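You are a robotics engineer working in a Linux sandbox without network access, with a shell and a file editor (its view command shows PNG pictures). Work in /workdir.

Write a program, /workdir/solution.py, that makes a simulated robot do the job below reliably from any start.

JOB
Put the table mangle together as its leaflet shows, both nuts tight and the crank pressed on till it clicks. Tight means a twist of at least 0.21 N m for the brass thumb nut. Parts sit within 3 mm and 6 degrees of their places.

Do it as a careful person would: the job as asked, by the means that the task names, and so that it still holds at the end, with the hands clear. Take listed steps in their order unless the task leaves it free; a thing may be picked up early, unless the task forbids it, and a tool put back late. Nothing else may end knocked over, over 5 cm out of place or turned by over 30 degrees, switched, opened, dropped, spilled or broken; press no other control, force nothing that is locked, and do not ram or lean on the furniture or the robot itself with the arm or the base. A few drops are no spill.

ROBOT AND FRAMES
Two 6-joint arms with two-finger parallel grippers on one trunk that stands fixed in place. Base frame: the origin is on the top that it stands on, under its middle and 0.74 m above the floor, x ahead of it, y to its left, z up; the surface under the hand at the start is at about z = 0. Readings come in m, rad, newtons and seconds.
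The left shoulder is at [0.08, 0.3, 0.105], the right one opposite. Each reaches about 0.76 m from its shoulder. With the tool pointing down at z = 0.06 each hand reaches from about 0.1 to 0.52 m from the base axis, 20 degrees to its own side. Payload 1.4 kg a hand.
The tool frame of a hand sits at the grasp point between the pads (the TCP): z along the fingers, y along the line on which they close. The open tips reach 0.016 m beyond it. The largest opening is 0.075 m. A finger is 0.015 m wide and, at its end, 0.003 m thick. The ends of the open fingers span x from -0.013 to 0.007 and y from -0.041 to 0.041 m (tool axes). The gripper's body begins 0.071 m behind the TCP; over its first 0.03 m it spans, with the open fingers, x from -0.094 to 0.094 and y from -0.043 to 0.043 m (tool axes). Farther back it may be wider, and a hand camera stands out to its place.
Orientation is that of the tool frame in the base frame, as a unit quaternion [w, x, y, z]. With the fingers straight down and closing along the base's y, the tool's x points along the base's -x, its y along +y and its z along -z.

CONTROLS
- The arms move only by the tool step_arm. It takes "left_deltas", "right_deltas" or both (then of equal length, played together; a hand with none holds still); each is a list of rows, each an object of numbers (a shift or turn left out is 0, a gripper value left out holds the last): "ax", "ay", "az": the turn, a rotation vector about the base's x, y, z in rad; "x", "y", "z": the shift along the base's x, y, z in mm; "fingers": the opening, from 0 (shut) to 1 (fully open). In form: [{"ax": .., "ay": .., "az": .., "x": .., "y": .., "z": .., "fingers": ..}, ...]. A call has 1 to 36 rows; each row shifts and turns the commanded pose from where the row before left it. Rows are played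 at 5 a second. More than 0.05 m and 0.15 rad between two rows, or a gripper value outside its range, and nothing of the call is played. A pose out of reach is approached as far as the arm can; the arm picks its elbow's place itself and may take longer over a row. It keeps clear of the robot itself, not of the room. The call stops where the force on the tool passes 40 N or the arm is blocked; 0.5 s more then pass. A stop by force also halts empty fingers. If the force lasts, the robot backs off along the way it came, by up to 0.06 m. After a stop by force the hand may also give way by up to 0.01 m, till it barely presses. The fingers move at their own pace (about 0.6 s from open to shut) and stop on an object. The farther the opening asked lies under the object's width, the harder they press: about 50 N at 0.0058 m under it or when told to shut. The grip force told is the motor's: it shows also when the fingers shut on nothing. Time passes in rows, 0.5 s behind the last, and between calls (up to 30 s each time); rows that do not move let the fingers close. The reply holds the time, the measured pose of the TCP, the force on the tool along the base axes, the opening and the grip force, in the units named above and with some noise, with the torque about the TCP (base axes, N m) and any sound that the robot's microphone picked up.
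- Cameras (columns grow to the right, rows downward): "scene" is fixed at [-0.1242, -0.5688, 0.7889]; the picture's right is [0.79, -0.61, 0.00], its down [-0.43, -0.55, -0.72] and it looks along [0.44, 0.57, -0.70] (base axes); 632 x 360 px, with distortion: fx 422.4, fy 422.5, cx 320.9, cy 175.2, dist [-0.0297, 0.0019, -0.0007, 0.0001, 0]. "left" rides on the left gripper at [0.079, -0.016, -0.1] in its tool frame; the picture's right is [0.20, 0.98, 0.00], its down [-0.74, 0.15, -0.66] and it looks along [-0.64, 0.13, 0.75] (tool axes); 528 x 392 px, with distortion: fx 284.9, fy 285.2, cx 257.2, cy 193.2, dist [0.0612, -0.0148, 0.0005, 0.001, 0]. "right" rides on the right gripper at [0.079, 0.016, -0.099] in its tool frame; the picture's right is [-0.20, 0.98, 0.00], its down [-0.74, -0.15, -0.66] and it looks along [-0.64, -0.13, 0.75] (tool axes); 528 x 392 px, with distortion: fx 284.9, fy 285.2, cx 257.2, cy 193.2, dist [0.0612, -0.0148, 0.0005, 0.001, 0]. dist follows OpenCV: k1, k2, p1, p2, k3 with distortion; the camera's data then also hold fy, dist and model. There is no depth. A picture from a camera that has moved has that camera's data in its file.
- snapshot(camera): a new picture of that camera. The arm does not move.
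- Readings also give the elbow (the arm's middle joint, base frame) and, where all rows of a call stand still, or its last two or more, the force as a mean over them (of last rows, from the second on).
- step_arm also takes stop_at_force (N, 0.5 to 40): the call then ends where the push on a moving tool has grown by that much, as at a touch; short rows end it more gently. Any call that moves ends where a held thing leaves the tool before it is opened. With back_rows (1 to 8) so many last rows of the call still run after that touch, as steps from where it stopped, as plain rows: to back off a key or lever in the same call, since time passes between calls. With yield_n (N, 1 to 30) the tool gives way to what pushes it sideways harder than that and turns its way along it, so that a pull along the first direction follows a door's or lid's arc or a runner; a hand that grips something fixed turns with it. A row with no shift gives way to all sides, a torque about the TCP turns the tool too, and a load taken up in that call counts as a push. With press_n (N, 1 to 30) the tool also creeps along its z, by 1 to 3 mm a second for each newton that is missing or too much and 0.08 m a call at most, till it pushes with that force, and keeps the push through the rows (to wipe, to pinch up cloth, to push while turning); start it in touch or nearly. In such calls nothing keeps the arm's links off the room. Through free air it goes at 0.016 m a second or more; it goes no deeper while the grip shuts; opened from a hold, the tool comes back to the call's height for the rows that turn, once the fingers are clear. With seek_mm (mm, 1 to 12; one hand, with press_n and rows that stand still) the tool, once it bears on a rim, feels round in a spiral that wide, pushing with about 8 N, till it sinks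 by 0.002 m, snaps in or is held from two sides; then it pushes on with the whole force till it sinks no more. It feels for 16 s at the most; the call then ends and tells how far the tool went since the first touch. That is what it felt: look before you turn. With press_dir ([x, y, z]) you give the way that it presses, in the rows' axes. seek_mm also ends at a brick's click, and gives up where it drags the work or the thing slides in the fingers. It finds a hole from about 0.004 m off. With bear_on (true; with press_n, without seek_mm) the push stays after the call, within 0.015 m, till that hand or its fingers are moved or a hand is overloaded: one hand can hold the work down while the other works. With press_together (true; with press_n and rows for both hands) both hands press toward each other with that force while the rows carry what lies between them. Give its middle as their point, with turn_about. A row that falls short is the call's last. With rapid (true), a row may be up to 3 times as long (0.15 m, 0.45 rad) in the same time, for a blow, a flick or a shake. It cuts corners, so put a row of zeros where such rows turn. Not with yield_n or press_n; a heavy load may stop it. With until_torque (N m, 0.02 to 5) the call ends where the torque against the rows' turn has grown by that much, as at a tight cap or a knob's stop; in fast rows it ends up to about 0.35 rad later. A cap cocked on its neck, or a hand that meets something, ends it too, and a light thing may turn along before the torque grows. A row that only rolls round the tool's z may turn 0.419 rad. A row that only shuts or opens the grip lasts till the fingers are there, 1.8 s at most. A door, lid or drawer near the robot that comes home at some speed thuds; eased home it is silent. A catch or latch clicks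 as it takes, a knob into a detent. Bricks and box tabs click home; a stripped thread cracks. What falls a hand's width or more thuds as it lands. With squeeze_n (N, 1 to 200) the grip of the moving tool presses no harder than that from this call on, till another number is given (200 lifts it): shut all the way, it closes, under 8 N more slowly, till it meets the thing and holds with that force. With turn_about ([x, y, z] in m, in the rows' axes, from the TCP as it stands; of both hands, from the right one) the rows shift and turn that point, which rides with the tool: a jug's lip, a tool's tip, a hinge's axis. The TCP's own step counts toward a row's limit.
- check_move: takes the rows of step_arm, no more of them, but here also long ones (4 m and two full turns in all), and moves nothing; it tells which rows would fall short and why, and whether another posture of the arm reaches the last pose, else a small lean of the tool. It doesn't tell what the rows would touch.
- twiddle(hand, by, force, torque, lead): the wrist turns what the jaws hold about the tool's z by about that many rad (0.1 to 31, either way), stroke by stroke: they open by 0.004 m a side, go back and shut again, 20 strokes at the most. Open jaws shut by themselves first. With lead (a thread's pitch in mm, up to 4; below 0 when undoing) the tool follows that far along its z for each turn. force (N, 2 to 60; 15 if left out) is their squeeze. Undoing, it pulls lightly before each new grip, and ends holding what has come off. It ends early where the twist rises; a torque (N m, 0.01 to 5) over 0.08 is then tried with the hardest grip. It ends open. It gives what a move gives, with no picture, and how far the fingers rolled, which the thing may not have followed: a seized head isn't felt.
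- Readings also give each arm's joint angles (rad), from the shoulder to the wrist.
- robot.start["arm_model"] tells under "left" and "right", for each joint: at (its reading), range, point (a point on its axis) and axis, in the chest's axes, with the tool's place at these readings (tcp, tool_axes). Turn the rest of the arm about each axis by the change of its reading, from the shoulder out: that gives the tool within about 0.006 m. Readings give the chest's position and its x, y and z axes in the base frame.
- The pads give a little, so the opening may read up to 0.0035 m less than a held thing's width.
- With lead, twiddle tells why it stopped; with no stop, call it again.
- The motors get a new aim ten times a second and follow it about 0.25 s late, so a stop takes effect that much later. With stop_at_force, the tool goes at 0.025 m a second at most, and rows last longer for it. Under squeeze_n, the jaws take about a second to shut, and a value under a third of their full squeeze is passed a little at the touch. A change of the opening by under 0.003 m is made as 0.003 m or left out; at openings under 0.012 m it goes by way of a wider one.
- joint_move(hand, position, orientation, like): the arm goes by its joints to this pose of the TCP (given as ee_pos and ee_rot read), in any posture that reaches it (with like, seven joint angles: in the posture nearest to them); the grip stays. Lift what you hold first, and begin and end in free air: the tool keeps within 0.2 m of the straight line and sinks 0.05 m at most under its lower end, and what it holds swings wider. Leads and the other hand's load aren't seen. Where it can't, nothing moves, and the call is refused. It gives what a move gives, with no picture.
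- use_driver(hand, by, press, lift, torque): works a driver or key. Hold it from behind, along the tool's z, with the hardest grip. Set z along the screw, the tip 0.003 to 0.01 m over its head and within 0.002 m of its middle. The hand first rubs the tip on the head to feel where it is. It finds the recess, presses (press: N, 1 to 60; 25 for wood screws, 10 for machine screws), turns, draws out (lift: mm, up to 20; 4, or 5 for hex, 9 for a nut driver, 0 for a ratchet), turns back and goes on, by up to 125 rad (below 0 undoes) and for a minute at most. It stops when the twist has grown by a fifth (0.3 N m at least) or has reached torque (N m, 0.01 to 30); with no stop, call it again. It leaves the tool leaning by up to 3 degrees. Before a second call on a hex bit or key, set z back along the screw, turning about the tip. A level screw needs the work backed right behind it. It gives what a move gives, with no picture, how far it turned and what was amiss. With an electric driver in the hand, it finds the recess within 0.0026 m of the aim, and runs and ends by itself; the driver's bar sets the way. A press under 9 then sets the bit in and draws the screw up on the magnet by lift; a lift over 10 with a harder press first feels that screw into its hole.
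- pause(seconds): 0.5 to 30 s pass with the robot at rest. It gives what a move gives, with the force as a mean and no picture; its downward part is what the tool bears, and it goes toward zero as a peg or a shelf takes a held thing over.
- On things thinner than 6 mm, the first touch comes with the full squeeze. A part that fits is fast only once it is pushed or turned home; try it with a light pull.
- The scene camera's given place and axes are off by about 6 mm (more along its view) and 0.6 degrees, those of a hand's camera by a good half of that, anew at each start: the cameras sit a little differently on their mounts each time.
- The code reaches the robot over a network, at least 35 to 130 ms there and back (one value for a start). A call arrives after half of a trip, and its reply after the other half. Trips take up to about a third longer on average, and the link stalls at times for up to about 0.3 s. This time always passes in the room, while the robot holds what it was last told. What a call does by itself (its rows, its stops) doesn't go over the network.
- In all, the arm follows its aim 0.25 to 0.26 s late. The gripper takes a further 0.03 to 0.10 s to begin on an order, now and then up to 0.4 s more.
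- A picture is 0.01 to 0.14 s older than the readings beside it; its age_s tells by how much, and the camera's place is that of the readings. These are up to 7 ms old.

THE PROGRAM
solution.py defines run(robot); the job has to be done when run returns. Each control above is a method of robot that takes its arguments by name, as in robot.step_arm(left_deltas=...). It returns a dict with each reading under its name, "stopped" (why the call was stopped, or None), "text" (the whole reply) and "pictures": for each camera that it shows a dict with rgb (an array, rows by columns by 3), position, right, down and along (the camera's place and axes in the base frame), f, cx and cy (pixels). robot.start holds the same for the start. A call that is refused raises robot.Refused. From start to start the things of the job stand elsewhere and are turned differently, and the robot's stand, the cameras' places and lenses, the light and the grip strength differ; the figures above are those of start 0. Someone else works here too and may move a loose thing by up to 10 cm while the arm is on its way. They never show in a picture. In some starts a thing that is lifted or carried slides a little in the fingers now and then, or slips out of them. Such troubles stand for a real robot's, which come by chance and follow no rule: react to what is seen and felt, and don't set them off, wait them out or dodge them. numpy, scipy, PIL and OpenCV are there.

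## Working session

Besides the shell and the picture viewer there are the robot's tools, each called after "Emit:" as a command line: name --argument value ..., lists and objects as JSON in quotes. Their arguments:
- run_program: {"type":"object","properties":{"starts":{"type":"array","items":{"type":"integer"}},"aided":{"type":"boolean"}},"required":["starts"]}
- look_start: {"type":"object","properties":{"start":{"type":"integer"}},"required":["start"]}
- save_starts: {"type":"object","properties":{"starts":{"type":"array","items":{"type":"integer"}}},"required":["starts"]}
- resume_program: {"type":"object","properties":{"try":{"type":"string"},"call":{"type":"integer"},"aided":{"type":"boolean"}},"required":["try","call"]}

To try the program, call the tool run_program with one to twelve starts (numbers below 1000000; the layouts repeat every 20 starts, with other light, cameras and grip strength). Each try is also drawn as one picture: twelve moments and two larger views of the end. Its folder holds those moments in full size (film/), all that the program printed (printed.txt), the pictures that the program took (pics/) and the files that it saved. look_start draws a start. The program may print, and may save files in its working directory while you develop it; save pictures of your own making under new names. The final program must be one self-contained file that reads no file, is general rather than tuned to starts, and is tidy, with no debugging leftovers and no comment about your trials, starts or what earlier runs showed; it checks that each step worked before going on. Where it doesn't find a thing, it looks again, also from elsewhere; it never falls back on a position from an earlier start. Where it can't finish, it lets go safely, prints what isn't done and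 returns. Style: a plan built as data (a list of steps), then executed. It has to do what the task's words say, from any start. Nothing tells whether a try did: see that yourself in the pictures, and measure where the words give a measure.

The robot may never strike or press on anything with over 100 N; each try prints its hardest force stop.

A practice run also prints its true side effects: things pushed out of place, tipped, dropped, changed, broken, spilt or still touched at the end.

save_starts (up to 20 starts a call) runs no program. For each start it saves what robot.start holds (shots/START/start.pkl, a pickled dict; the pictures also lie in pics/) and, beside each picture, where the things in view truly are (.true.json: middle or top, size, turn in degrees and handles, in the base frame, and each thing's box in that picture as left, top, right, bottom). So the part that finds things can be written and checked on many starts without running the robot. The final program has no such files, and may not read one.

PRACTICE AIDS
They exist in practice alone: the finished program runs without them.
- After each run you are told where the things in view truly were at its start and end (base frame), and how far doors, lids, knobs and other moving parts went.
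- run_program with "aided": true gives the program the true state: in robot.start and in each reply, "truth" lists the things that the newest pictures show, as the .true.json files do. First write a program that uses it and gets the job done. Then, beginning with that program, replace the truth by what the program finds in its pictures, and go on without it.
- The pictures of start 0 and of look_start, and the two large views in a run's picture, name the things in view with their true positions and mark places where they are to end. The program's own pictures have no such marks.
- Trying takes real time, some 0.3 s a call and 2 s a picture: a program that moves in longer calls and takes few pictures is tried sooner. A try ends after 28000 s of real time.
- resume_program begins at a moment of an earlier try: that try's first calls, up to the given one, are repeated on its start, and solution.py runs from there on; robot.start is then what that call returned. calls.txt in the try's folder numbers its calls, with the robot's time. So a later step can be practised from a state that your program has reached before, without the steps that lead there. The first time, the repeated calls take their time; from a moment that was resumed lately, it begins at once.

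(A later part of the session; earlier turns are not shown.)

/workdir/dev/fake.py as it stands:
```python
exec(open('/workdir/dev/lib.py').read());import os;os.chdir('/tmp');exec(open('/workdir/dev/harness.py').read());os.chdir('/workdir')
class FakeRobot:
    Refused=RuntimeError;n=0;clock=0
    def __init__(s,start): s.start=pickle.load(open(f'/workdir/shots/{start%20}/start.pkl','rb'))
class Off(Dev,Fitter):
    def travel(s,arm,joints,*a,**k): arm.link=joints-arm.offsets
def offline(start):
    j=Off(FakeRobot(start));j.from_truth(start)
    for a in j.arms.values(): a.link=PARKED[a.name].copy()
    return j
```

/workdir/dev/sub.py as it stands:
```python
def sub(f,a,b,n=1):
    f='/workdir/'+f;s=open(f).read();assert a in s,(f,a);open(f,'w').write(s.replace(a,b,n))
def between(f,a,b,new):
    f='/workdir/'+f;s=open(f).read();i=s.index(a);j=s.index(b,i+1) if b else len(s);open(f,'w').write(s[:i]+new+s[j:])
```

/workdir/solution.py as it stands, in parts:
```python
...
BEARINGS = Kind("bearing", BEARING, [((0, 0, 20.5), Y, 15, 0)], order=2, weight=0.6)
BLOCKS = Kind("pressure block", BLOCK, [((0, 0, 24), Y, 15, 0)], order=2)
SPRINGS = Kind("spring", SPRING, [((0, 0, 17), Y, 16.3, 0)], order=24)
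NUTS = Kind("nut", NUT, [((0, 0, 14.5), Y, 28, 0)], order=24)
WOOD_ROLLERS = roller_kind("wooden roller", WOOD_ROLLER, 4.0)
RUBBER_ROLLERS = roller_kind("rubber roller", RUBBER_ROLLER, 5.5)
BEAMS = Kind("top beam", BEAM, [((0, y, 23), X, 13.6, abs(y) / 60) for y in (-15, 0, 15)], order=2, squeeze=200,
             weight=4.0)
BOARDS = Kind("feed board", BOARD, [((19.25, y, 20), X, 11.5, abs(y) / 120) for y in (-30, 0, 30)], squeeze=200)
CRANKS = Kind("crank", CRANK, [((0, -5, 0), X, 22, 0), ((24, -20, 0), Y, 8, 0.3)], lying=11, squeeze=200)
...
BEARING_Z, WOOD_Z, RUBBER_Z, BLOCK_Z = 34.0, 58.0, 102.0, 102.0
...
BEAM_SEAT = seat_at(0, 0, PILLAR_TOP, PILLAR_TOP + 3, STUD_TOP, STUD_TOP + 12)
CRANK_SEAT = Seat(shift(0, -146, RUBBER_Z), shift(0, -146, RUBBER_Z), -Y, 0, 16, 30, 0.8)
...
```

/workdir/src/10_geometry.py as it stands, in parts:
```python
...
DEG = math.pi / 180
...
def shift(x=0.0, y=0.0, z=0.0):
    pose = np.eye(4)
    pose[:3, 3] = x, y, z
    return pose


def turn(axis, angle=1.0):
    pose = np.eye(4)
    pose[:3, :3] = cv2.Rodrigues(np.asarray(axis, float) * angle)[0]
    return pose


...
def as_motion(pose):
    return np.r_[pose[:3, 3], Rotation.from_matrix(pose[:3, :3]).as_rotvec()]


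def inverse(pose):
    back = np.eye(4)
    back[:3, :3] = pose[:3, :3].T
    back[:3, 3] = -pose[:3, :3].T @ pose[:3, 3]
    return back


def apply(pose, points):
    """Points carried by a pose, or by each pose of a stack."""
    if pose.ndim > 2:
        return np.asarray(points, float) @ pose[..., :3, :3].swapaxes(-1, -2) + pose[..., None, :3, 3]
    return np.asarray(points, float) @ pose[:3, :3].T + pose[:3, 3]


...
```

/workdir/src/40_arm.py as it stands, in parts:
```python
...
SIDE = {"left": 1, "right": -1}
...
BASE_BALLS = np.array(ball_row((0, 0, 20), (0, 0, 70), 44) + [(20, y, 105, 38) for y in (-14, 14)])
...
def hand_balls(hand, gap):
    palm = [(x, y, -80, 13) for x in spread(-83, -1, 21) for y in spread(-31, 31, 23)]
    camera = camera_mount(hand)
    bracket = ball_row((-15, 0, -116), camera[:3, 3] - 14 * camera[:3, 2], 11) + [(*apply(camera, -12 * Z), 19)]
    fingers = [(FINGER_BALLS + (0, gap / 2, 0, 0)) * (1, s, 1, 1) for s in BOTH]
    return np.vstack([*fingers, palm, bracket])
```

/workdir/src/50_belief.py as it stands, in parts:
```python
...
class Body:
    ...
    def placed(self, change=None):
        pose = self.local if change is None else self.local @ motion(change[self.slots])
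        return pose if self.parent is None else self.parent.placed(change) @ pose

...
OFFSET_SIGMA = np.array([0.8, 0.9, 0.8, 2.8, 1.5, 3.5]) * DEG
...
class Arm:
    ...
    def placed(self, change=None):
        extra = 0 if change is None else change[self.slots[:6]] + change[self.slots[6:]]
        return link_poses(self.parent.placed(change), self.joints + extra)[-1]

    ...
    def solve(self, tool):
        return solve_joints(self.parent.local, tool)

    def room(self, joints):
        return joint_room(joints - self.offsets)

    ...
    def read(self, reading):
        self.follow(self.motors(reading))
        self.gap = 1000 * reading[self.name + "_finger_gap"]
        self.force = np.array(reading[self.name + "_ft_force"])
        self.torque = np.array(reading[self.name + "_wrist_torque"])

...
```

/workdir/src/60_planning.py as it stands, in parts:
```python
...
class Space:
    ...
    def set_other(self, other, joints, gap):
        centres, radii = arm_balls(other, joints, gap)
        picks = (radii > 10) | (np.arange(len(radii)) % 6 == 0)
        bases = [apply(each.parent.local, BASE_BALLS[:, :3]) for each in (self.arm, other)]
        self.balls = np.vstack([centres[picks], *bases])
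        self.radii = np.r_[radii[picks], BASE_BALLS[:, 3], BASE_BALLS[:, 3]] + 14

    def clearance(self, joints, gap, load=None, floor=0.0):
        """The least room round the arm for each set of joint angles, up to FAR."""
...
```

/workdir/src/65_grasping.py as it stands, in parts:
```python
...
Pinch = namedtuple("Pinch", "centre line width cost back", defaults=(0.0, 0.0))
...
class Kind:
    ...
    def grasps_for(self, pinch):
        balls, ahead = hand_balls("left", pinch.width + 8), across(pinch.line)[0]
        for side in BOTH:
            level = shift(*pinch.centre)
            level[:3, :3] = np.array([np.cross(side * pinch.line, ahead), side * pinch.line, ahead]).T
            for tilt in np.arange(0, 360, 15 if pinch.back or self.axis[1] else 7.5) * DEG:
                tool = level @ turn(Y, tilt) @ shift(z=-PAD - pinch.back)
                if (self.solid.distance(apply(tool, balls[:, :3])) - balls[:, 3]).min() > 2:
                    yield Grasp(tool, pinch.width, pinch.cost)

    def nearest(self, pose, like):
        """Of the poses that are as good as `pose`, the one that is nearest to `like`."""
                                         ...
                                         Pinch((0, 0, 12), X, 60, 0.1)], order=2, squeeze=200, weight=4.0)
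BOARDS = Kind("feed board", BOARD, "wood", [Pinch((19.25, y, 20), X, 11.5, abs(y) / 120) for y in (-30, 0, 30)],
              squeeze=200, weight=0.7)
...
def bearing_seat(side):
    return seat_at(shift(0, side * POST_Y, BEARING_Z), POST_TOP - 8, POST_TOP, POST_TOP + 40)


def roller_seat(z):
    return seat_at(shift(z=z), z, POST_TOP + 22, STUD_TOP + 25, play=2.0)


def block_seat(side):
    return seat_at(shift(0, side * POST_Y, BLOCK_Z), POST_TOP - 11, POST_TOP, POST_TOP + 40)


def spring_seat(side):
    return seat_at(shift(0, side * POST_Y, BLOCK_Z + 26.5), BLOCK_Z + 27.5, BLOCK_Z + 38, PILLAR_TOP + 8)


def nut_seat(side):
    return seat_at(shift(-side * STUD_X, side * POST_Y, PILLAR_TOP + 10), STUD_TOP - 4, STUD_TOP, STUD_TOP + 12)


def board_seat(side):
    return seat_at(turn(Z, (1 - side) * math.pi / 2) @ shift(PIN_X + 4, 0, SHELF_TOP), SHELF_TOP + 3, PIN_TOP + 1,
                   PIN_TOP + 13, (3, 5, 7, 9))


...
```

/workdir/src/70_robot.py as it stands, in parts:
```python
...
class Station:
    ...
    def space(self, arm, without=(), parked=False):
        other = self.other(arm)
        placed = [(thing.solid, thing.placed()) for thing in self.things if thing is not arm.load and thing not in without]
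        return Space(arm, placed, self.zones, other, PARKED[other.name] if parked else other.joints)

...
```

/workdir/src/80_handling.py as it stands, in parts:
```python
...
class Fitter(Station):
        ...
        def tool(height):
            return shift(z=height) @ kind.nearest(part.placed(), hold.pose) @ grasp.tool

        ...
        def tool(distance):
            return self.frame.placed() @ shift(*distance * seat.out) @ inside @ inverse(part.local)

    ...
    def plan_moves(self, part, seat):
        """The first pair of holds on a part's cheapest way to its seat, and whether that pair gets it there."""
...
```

View /workdir/v/a.png

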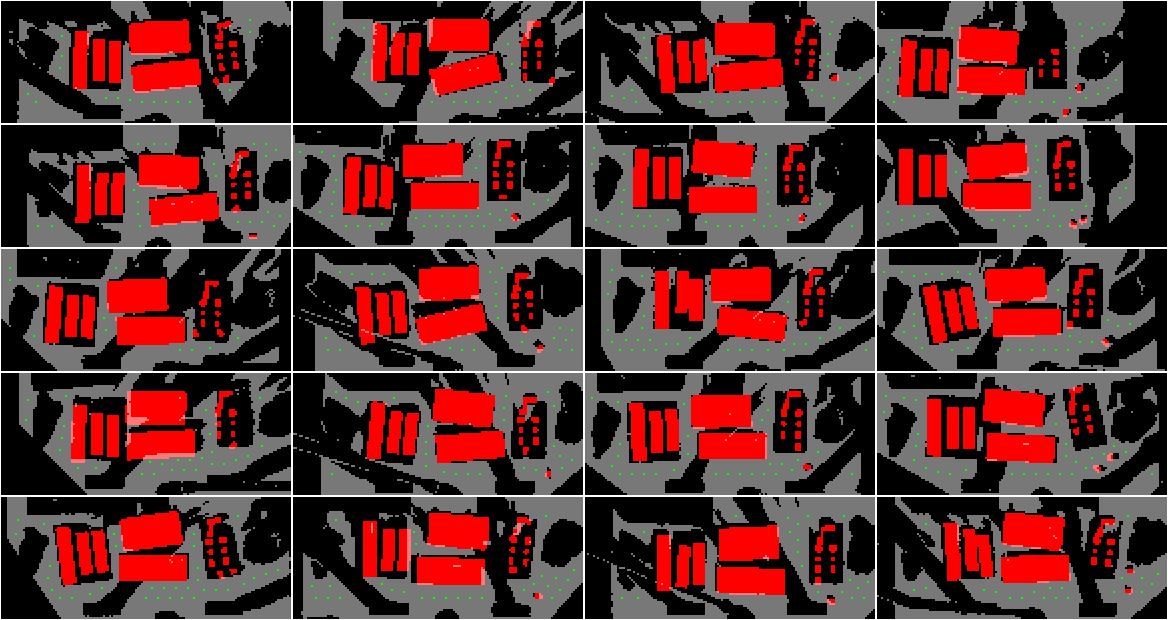

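```bash
cd /workdir; export OMP_NUM_THREADS=1; cat > dev/feas.py <<'E'
exec(open('/workdir/dev/fake.py').read())
STEPS=[('bR',BEARINGS,bearing_seat(-1)),('bL',BEARINGS,bearing_seat(1)),('wood',WOOD_ROLLERS,roller_seat(WOOD_Z)),('rub',RUBBER_ROLLERS,roller_seat(RUBBER_Z)),('pR',BLOCKS,block_seat(-1)),('pL',BLOCKS,block_seat(1)),
 ('sR',SPRINGS,spring_seat(-1)),('sL',SPRINGS,spring_seat(1)),('beam',BEAMS,BEAM_SEAT),('nR',NUTS,nut_seat(-1)),('nL',NUTS,nut_seat(1)),('fF',BOARDS,board_seat(-1)),('fB',BOARDS,board_seat(1)),('crank',CRANKS,CRANK_SEAT)]
only=sys.argv[2].split(',') if len(sys.argv)>2 else None
for s in eval(sys.argv[1]):
    j=offline(s)
    for name,kind,seat in STEPS:
        parts=[t for t in j.things if getattr(t,'kind',None) is kind and t.seat is None]
        if not parts: continue
        part=parts[0];t=time.time()
        if not only or name in only:
          try:
            j.plan_moves(part,seat);rel=as_motion(inverse(j.frame.placed()@seat.pose)@kind.nearest(j.last_place.pose,j.frame.placed()@seat.pose))[4]/DEG
            print('%2d %-5s %.1fs'%(s,name,time.time()-t),j.last_plan,'att %.0f'%rel,flush=True)
          except Trouble as e: print('%2d %-5s NO'%(s,name),flush=True)
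        part.local=j.frame.placed()@seat.pose;part.seat=seat
E
python3 dev/feas.py 'range(0,10)' > /tmp/a.txt & python3 dev/feas.py 'range(10,20)' > /tmp/b.txt; wait; cat /tmp/a.txt /tmp/b.txt > /tmp/c.txt; grep -E "^ 5 " /tmp/c.txt; echo; awk '$3=="NO" || $4>3.0' /tmp/c.txt | grep -v crank; grep crank /tmp/c.txt
```

```text
 5 bR    0.2s 0.8 L [] w15 pick 38/0.43 seat 38/0.18 att 0
 5 bL    0.3s 1.8 RL [(180, -180, 0)] w27 pick 15/0.26 seat 22/0.30 att 0
 5 wood  0.5s 0.7 L [] w44 pick 15/0.60 seat 33/0.54 att -0
 5 rub   0.5s 0.7 L [] w44 pick 0/0.29 seat 30/0.33 att -0
 5 pR    0.2s 0.8 R [] w15 pick 38/0.52 seat 38/0.41 att 0
 5 pL    0.5s 1.3 RL [(170, 60, 0)] w15 pick 0/0.40 seat 22/0.29 att 0
 5 sR    2.0s 0.7 R [] w16 pick 30/0.78 seat 30/0.31 att 0
 5 sL    3.0s 1.3 RL [(170, -119, 0)] w16 pick 0/0.37 seat 22/0.32 att 0
 5 beam  0.2s 1.1 L [] w14 pick 45/0.72 seat 44/0.17 att -4
 5 nR    1.4s 0.7 R [] w28 pick 38/0.82 seat 38/0.36 att 0
 5 nL    1.9s 1.3 RL [(170, -120, 0)] w28 pick 0/0.28 seat 22/0.22 att 0
 5 fF    0.5s 0.6 L [] w12 pick 8/0.53 seat 8/0.28 att 3
 5 fB    0.7s 1.9 LL [(318, 332, 4)] w12 pick 8/0.30 seat 45/0.15 att 3
 5 crank 0.3s 1.5 R [] w8 pick 15/0.53 seat 75/0.68 att -60

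 3 fB    NO
 6 fB    NO
15 bR    NO
 0 crank 0.3s 1.3 R [] w8 pick 0/0.19 seat 75/0.54 att -75
 1 crank 0.4s 1.5 R [] w8 pick 0/0.13 seat 75/0.51 att -75
 2 crank 0.3s 1.5 R [] w8 pick 15/0.57 seat 75/0.50 att -60
 4 crank 0.4s 1.3 R [] w8 pick 0/0.25 seat 75/0.31 att -75
 5 crank 0.3s 1.5 R [] w8 pick 15/0.53 seat 75/0.68 att -60
 6 crank 0.3s 1.4 R [] w8 pick 15/0.57 seat 90/0.39 att -75
 7 crank 0.3s 1.4 R [] w8 pick 15/0.43 seat 90/0.51 att -75
 8 crank 0.3s 1.3 R [] w8 pick 0/0.30 seat 75/0.57 att -75
 9 crank 0.3s 1.3 R [] w8 pick 0/0.22 seat 75/0.59 att -75
10 crank 0.3s 1.4 R [] w8 pick 0/0.15 seat 75/0.56 att -75
11 crank 0.4s 1.4 R [] w8 pick 15/0.56 seat 90/0.42 att -75
12 crank 0.3s 1.5 R [] w8 pick 15/0.57 seat 75/0.58 att -60
13 crank 0.3s 1.3 R [] w8 pick 0/0.22 seat 75/0.43 att -75
14 crank 0.3s 1.6 R [] w8 pick 15/0.54 seat 75/0.62 att -60
15 crank 0.3s 1.4 R [] w8 pick 15/0.48 seat 90/0.34 att -75
16 crank 0.3s 1.3 R [] w8 pick 0/0.17 seat 75/0.68 att -75
17 crank 0.3s 1.4 R [] w8 pick 0/0.15 seat 75/0.48 att -75
18 crank 0.3s 1.3 R [] w8 pick 0/0.27 seat 75/0.36 att -75
19 crank 0.3s 1.3 R [] w8 pick 0/0.18 seat 75/0.55 att -75
```

```bash
cd /workdir; export OMP_NUM_THREADS=1; cat > dev/f4.py <<'E'
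exec(open('/workdir/dev/fake.py').read())
def probe(j,part,kind,poses,way,floor=0,n=6):
    for hand,arm in j.arms.items():
        sp=j.space(arm,(part,),parked=True);out=[]
        for tag,pose in poses:
          for a in kind.alike:
            for g in kind.grasps:
                T=pose@a@g.tool;q=np.array([arm.solve(shift(z=z)@T) for z in way]);r=arm.room(q).min()
                if r>-.1:
                    c=sp.clearance(q,g.width+6,floor=floor).min();out.append((min(r*100,c),tag,round(r,2),round(c,1),g.width,round(np.degrees(np.arccos(-T[2,2]))),T[:3,2].round(2),q[0].round(2)))
        for o in sorted(out,key=lambda o:-o[0])[:n]: print(hand,*o[1:])
j=offline(15);p=[t for t in j.things if t.name=='bearing' and t.placed()[0,3]<160][0];probe(j,p,BEARINGS,[(0,p.placed())],(0,40),n=4)
for s in (3,6):
    j=offline(s);F=j.frame.placed();print(s)
    for t in j.things:
        if t.name=='top beam': t.local=F@BEAM_SEAT.pose
        if t.name=='rubber roller': t.local=F@shift(z=102)
        if t.name=='wooden roller': t.local=F@shift(z=58)
    p=[t for t in j.things if t.name=='feed board'][0];probe(j,p,BOARDS,[(l,F@board_seat(1).pose@turn(Y,l*DEG)) for l in (0,3,5,7,9)],(3,14,26),n=3)
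E
python3 dev/f4.py; grep " fB" /tmp/c.txt
```

```text
left 0 0.46 -11.0 15 53 [-0.43 -0.67 -0.61] [-1.28  0.9   1.11  0.43  0.65  0.62]
left 0 0.46 -11.0 15 53 [-0.43 -0.67 -0.61] [-1.28  0.9   1.11  0.43  0.65  0.62]
left 0 0.66 -15.5 15 60 [-0.47 -0.73 -0.5 ] [-1.26  0.85  1.3   0.17  0.74  0.55]
left 0 0.66 -15.5 15 60 [-0.47 -0.73 -0.5 ] [-1.26  0.85  1.3   0.17  0.74  0.55]
right 0 0.19 -3.1 27 30 [-0.42  0.27 -0.87] [-0.32  0.1   2.39  1.16 -0.13  0.23]
right 0 0.19 -3.1 27 30 [-0.42  0.27 -0.87] [-0.32  0.1   2.39  1.16 -0.13  0.23]
right 0 0.25 -3.3 27 15 [-0.22  0.14 -0.97] [-0.26 -0.22  2.51  1.1  -0.08  0.31]
right 0 0.25 -3.3 27 15 [-0.22  0.14 -0.97] [-0.26 -0.22  2.51  1.1  -0.08  0.31]
3
left 0 0.06 2.5 11.5 0 [ 0.  0. -1.] [-0.03  0.58  1.18  1.38 -0.   -1.51]
left 0 0.04 2.5 11.5 0 [-0. -0. -1.] [-0.24  0.6   1.15  1.39  0.    1.42]
left 0 0.06 2.5 11.5 0 [ 0.  0. -1.] [-0.1   0.58  1.19  1.38 -0.   -1.58]
right 9 0.25 5.7 11.5 68 [ 0.02  0.93 -0.38] [ 0.72  1.    0.88  0.23 -0.75 -0.22]
right 7 0.29 3.8 11.5 68 [ 0.03  0.92 -0.38] [ 0.73  0.98  0.91  0.21 -0.73 -0.24]
right 9 0.54 3.7 11.5 75 [ 0.04  0.97 -0.26] [ 0.71  0.94  1.12 -0.12 -0.78 -0.1 ]
6
left 0 0.01 -2.7 11.5 52 [-0.08 -0.79 -0.61] [-0.17  0.91  0.76  1.39  0.91  1.47]
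left 0 0.06 -2.7 11.5 68 [-0.1  -0.92 -0.38] [-0.1   0.93  0.85  1.37  1.18  1.58]
left 0 0.03 -2.7 11.5 30 [-0.05 -0.5  -0.87] [-0.2   0.92  0.79  1.38  0.52 -1.68]
right 9 0.21 7.5 11.5 60 [ 0.01  0.87 -0.49] [ 0.49  0.93  0.86  0.65 -0.87 -0.55]
right 9 0.45 5.7 11.5 68 [ 0.04  0.93 -0.38] [ 0.46  0.84  1.14  0.3  -0.95 -0.43]
right 7 0.28 5.2 11.5 60 [ 0.03  0.87 -0.5 ] [ 0.49  0.9   0.92  0.6  -0.85 -0.57]
 0 fB    1.0s 1.8 LL [(251, -25, 6)] w12 pick 0/0.41 seat 53/0.33 att 5
 1 fB    0.2s 1.5 R [] w12 pick 53/0.13 seat 53/0.14 att 3
 2 fB    0.2s 1.1 R [] w12 pick 52/0.20 seat 53/0.28 att 5
 3 fB    NO
 4 fB    0.6s 1.4 LR [(272, 218, 4)] w12 pick 0/0.43 seat 30/0.23 att 3
 5 fB    0.7s 1.9 LL [(318, 332, 4)] w12 pick 8/0.30 seat 45/0.15 att 3
 6 fB    NO
 7 fB    0.3s 2.4 LL [(366, 480, 4)] w12 pick 0/0.31 seat 53/0.07 att 3
 8 fB    0.3s 0.9 L [] w12 pick 15/0.22 seat 15/0.16 att 3
 9 fB    0.9s 1.8 LL [(249, 10, 6)] w12 pick 0/0.42 seat 53/0.22 att 5
10 fB    0.9s 1.8 LL [(250, -31, 6)] w12 pick 0/0.36 seat 53/0.27 att 5
11 fB    0.6s 1.7 LL [(258, 49, 6)] w12 pick 0/0.41 seat 45/0.21 att 3
12 fB    1.2s 2.3 LR [(311, 244, 4)] w12 pick 8/0.54 seat 53/0.19 att 3
13 fB    0.4s 1.6 LR [(316, 216, 4)] w12 pick 0/0.41 seat 45/0.20 att 5
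14 fB    0.7s 2.1 LL [(340, 362, 4)] w12 pick 15/0.13 seat 45/0.19 att 3
15 fB    0.9s 2.6 LR [(246, 90, 6)] w12 pick 0/0.40 seat 53/0.11 att 3
16 fB    0.4s 1.7 LL [(350, 304, 4)] w12 pick 0/0.39 seat 45/0.22 att 5
17 fB    0.8s 1.7 LR [(250, 20, 6)] w12 pick 0/0.37 seat 53/0.30 att 5
18 fB    0.5s 1.5 LR [(290, 230, 4)] w12 pick 0/0.43 seat 38/0.26 att 3
19 fB    1.2s 1.7 LR [(330, 263, 4)] w12 pick 0/0.41 seat 53/0.24 att 5
```

```bash
cd /workdir; export OMP_NUM_THREADS=1; python3 - <<'E'
exec(open('/workdir/dev/sub.py').read())
sub('src/65_grasping.py','[Pinch((19.25, y, 20), X, 11.5, abs(y) / 120) for y in (-30, 0, 30)]','[Pinch((19.25, y, 20.5), X, 11.5, abs(y) / 300) for y in (-50, -25, 0, 25, 50)]')
sub('src/65_grasping.py','(3, 5, 7, 9))','(0, 2, 4, 6, 8))')
sub('src/65_grasping.py','15 if pinch.back or self.axis[1] else 7.5','15 if pinch.back or self.axis[1] else 7.5 if self.size < 100 else 5')
sub('src/60_planning.py','''        self.radii = np.r_[radii[picks], BASE_BALLS[:, 3], BASE_BALLS[:, 3]] + 14''','''        self.radii = np.r_[radii[picks] + 14, BASE_BALLS[:, 3] + 5, BASE_BALLS[:, 3] + 14]''')
sub('dev/feas.py','''    j=offline(s)
''','''    j=offline(s)
    if s>=20:
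        for a in j.arms.values(): a.error[:6]=np.random.default_rng(s+len(a.name)*1000).normal(size=6)*OFFSET_SIGMA
''')
E
python3 dev/feas.py 'range(0,50)' bR,beam,fB > /tmp/a.txt & python3 dev/feas.py 'range(50,100)' bR,beam,fB > /tmp/b.txt; wait; cat /tmp/a.txt /tmp/b.txt > /tmp/c.txt; awk '$3=="NO" || $4>2.5' /tmp/c.txt; grep beam /tmp/c.txt | awk '{print $(NF-6),$NF}' | sort | uniq -c
```

```text
 6 fB    NO
12 fB    1.8s 2.7 LL [(268, 4, 6)] w12 pick 5/0.50 seat 35/0.05 att 4
15 fB    NO
26 fB    NO
27 fB    1.0s 2.6 LL [(372, 484, 4)] w12 pick 0/0.23 seat 35/0.09 att 4
32 fB    1.9s 2.6 LL [(268, 4, 6)] w12 pick 5/0.50 seat 35/0.06 att 4
35 fB    NO
46 fB    NO
52 fB    1.6s 2.8 LL [(268, 4, 6)] w12 pick 5/0.45 seat 35/0.05 att 4
55 fB    NO
66 fB    NO
72 fB    2.4s 2.7 LL [(268, 4, 6)] w12 pick 5/0.49 seat 35/0.05 att 4
75 fB    NO
86 beam  0.2s 2.6 L [] w60 pick 45/0.81 seat 44/0.06 att -10
86 fB    NO
92 fB    1.3s 2.6 LR [(173, -250, 0)] w12 pick 45/0.28 seat 35/0.11 att 4
95 fB    NO
     19 w14 -10
      8 w14 -2
     11 w14 -4
     10 w14 -6
      5 w14 -8
     36 w14 0
     11 w60 -10
```

```bash
cd /workdir; export OMP_NUM_THREADS=1; cat > dev/f5.py <<'E'
exec(open('/workdir/dev/fake.py').read())
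kind=BOARDS
for s in (6,15,12):
    j=offline(s);F=j.frame.placed();print(s)
    for t in j.things:
        if t.name=='top beam': t.local=F@BEAM_SEAT.pose
        if t.name=='rubber roller': t.local=F@shift(z=102)
        if t.name=='wooden roller': t.local=F@shift(z=58)
    p=[t for t in j.things if t.name=='feed board'][0]
    for hand,arm in j.arms.items():
      sp=j.space(arm,(p,),parked=True)
      for g in kind.grasps:
        y=apply(g.tool,8*Z)[1];d=g.tool[:3,2]
        if abs(y+50)>1 or d[1]*SIDE[hand]>-.6 or d[2]>-.2: continue
        b=hand_balls(hand,25);low=(apply(g.tool,b[:,:3])[:,2]-b[:,3]).min();row=[]
        for l in (0,2,4,6,8):
            T=F@board_seat(1).pose@turn(Y,l*DEG)@g.tool;q=np.array([arm.solve(shift(z=z)@T) for z in (3,14,26)]);r=arm.room(q).min()
            row.append('%5.2f/%4.1f'%(r,sp.clearance(q,17).min()) if r>-.2 else '    -     ')
        if any('/' in r for r in row): print(hand[0],'tilt %.0f'%np.degrees(np.arccos(-d[2])),'camup' if g.tool[2,0]>0 else 'camdn','low %5.1f'%low,*row)
E
python3 dev/f5.py
```

```text
6
l tilt 45 camdn low  10.7 -0.14/-2.7     -          -          -          -     
r tilt 75 camdn low -52.3  0.42/-3.2  0.41/-1.7  0.39/-0.1  0.38/ 1.5  0.37/ 3.0
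r tilt 70 camdn low -40.3  0.47/-3.2  0.46/-1.4  0.44/ 0.4  0.43/ 2.2  0.41/ 4.1
r tilt 65 camdn low -28.0  0.53/-2.7  0.51/-0.0  0.50/ 1.9  0.48/ 3.9  0.46/ 5.9
r tilt 60 camdn low -15.5  0.55/-2.7  0.51/-0.5  0.46/ 1.8  0.40/ 4.2  0.35/ 6.5
r tilt 55 camdn low  -2.8  0.39/-2.7  0.32/-0.2  0.25/ 2.3  0.17/ 4.8  0.08/ 7.4
r tilt 50 camdn low   9.9  0.18/-2.7  0.07/ 0.0 -0.08/ 2.8     -          -     
r tilt 40 camup low   4.0 -0.19/-2.7 -0.19/-0.4 -0.20/ 1.7 -0.20/ 3.8     -     
15
l tilt 45 camdn low  10.7 -0.06/-2.7     -          -          -          -     
r tilt 75 camdn low -52.3  0.44/-3.2  0.43/-1.7  0.42/-0.1  0.41/ 1.5  0.40/ 3.0
r tilt 70 camdn low -40.3  0.49/-3.2  0.48/-1.4  0.46/ 0.4  0.45/ 2.2  0.44/ 4.1
r tilt 65 camdn low -28.0  0.55/-2.7  0.53/-0.0  0.52/ 1.9  0.50/ 3.9  0.48/ 5.9
r tilt 60 camdn low -15.5  0.61/-2.7  0.57/-0.5  0.52/ 1.8  0.47/ 4.2  0.42/ 6.5
r tilt 55 camdn low  -2.8  0.45/-2.7  0.40/-0.2  0.33/ 2.3  0.27/ 4.8  0.19/ 7.4
r tilt 50 camdn low   9.9  0.26/-2.7  0.17/ 0.0  0.07/ 2.8 -0.07/ 5.5     -     
r tilt 45 camdn low  10.7 -0.06/-2.7     -          -          -          -     
12
r tilt 75 camdn low -52.3  0.21/-3.2  0.20/-1.7  0.19/-0.1  0.18/ 1.5  0.18/ 3.0
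r tilt 70 camdn low -40.3  0.28/-3.2  0.27/-1.4  0.26/ 0.4  0.25/ 2.2  0.24/ 4.1
r tilt 65 camdn low -28.0  0.36/-2.7  0.35/-0.0  0.34/ 1.9  0.33/ 3.9  0.32/ 5.9
r tilt 60 camdn low -15.5  0.44/-2.7  0.43/-0.5  0.42/ 1.8  0.37/ 4.2  0.29/ 6.5
r tilt 55 camdn low  -2.8  0.44/-2.7  0.37/-0.2  0.28/ 2.3  0.19/ 4.8  0.08/ 7.4
r tilt 50 camdn low   9.9  0.30/-2.7  0.21/ 0.0  0.09/ 2.8 -0.08/ 5.5     -     
r tilt 45 camdn low  10.7  0.13/-2.7 -0.03/ 0.2     -          -          -     
r tilt 40 camup low   4.0  0.10/-2.7  0.10/-0.4  0.11/ 1.7  0.11/ 3.8  0.11/ 5.9
r tilt 45 camup low  -5.4  0.10/-2.7  0.10/-0.4  0.10/ 2.0  0.10/ 3.8  0.10/ 5.5
```

```bash
cd /workdir; export OMP_NUM_THREADS=1; cat > dev/f6.py <<'E'
exec(open('/workdir/dev/fake.py').read())
kind=BEAMS
for s in (6,3,13):
    j=offline(s);F=j.frame.placed();print(s)
    p=[t for t in j.things if t.name=='top beam'][0]
    for hand,arm in j.arms.items():
      sp=j.space(arm,(p,),parked=True)
      for g in kind.grasps:
        c=apply(g.tool,8*Z);d=g.tool[:3,2]
        if d[2]>-.2 or g.tool[0,1]<0: continue
        b=hand_balls(hand,min(75,g.width+14));low=(apply(g.tool,b[:,:3])[:,2]-b[:,3]).min();row=[];best=-9
        if low<-3: continue
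        for T,_ in BEAM_SEAT.attitudes:
            T=F@T@kind.alike@g.tool;q=np.array([arm.solve(shift(z=z)@T) for z in (3,26,34)]);r=arm.room(q).min(0);k=r.argmax();best=max(best,r[k])
            row.append('%5.2f/%4.1f'%(r[k],sp.clearance(q[:,k],g.width+6).min()) if r[k]>-.1 else '    -     ')
        if best>.07: print(hand[0],'w%.0f z%.0f tilt %.0f'%(g.width,c[2],np.degrees(np.arccos(-d[2]))),'camup' if g.tool[2,0]>0 else 'camdn','low %5.1f'%low,*row)
E
python3 dev/f6.py | cut -c1-120
```

```text
6
l w14 z22 tilt 45 camdn low  12.2     -          -      -0.07/ 7.5  0.00/ 7.4  0.07/ 7.3  0.13/ 7.3
l w14 z22 tilt 40 camdn low  12.3     -          -          -      -0.04/16.8  0.03/16.8  0.10/16.8
l w14 z22 tilt 25 camup low  12.9     -          -      -0.09/15.9 -0.03/16.0  0.03/16.2  0.09/16.4
l w14 z22 tilt 30 camup low  12.7     -          -      -0.05/ 7.7  0.01/ 7.9  0.07/ 8.1  0.12/ 8.4
l w14 z22 tilt 35 camup low  12.5     -      -0.06/ 1.4 -0.00/ 1.7  0.05/ 2.0  0.10/ 2.3  0.16/ 2.6
l w60 z10 tilt 40 camdn low   0.3     -          -      -0.04/ 6.4  0.03/ 6.3  0.09/ 6.3  0.15/ 6.3
l w60 z10 tilt 35 camdn low   0.5     -          -      -0.08/15.8 -0.01/15.7  0.06/15.8  0.12/15.8
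l w60 z10 tilt 30 camdn low   0.7     -          -          -      -0.06/26.3  0.01/26.3  0.08/26.3
l w60 z10 tilt 20 camup low   1.2     -          -      -0.08/23.9 -0.02/24.5  0.04/25.1  0.10/25.7
l w60 z10 tilt 25 camup low   0.9     -      -0.09/17.6 -0.03/18.2  0.03/18.9  0.08/19.6  0.14/20.3
l w60 z10 tilt 30 camup low   0.7     -      -0.04/10.7  0.01/11.0  0.07/11.3  0.12/11.2  0.17/11.1
l w60 z10 tilt 35 camup low   0.5 -0.06/ 0.7 -0.00/ 1.1  0.05/ 1.5  0.10/ 1.7  0.15/ 1.5  0.21/ 1.4
l w60 z12 tilt 45 camdn low   2.2     -      -0.08/ 1.3 -0.01/ 1.0  0.06/ 0.8  0.12/ 0.7  0.17/ 0.6
l w60 z12 tilt 40 camdn low   2.3     -          -      -0.05/ 8.1  0.02/ 8.0  0.08/ 7.9  0.14/ 7.9
l w60 z12 tilt 35 camdn low   2.5     -          -      -0.10/17.7 -0.02/17.6  0.05/17.7  0.11/17.7
l w60 z12 tilt 20 camup low   3.2     -          -      -0.09/25.1 -0.03/25.6  0.03/26.2  0.09/26.8
l w60 z12 tilt 25 camup low   2.9     -          -      -0.04/19.0  0.02/19.7  0.08/20.3  0.13/21.0
l w60 z12 tilt 30 camup low   2.7     -      -0.05/12.6  0.00/12.8  0.06/13.1  0.11/13.0  0.17/13.0
l w60 z12 tilt 35 camup low   2.5 -0.07/ 2.4 -0.01/ 2.7  0.04/ 3.1  0.09/ 3.4  0.15/ 3.2  0.20/ 3.1
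3
13
l w60 z12 tilt 45 camdn low   2.2     -          -          -          -      -0.02/ 0.7  0.11/ 0.6
r w14 z22 tilt 45 camdn low  12.2  0.28/27.7  0.34/27.8  0.40/26.3  0.46/24.8  0.52/23.3  0.57/21.8
r w14 z22 tilt 40 camdn low  12.3  0.14/33.4  0.22/34.0  0.28/34.6  0.35/35.2  0.41/34.6  0.47/33.0
r w14 z22 tilt 35 camdn low  12.5 -0.06/40.0  0.07/40.0  0.15/40.0  0.23/40.0  0.29/40.0  0.36/40.0
r w14 z22 tilt 30 camdn low  12.7     -          -      -0.01/40.0  0.09/40.0  0.17/40.0  0.24/40.0
r w14 z22 tilt 25 camdn low  12.9     -          -          -          -       0.02/40.0  0.11/40.0
r w60 z10 tilt 40 camdn low   0.3  0.22/27.0  0.28/27.6  0.34/26.1  0.40/24.6  0.46/23.1  0.52/21.5
r w60 z10 tilt 35 camdn low   0.5  0.07/32.6  0.15/33.2  0.22/33.8  0.29/34.4  0.35/34.2  0.41/32.6
r w60 z10 tilt 30 camdn low   0.7     -      -0.01/40.0  0.09/40.0  0.17/40.0  0.24/40.0  0.30/40.0
r w60 z10 tilt 25 camdn low   0.9     -          -          -       0.01/40.0  0.11/40.0  0.18/40.0
r w60 z12 tilt 45 camdn low   2.2  0.33/19.8  0.39/18.4  0.45/17.0  0.51/15.6  0.56/14.2  0.61/12.8
r w60 z12 tilt 40 camdn low   2.3  0.21/27.9  0.27/28.6  0.33/28.0  0.39/26.5  0.45/25.0  0.51/23.4
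r w60 z12 tilt 35 camdn low   2.5  0.06/33.9  0.14/34.5  0.21/35.1  0.28/35.7  0.34/36.1  0.40/34.5
r w60 z12 tilt 30 camdn low   2.7     -      -0.03/40.0  0.07/40.0  0.15/40.0  0.23/40.0  0.29/40.0
r w60 z12 tilt 25 camdn low   2.9     -          -          -      -0.01/40.0  0.09/40.0  0.17/40.0
```

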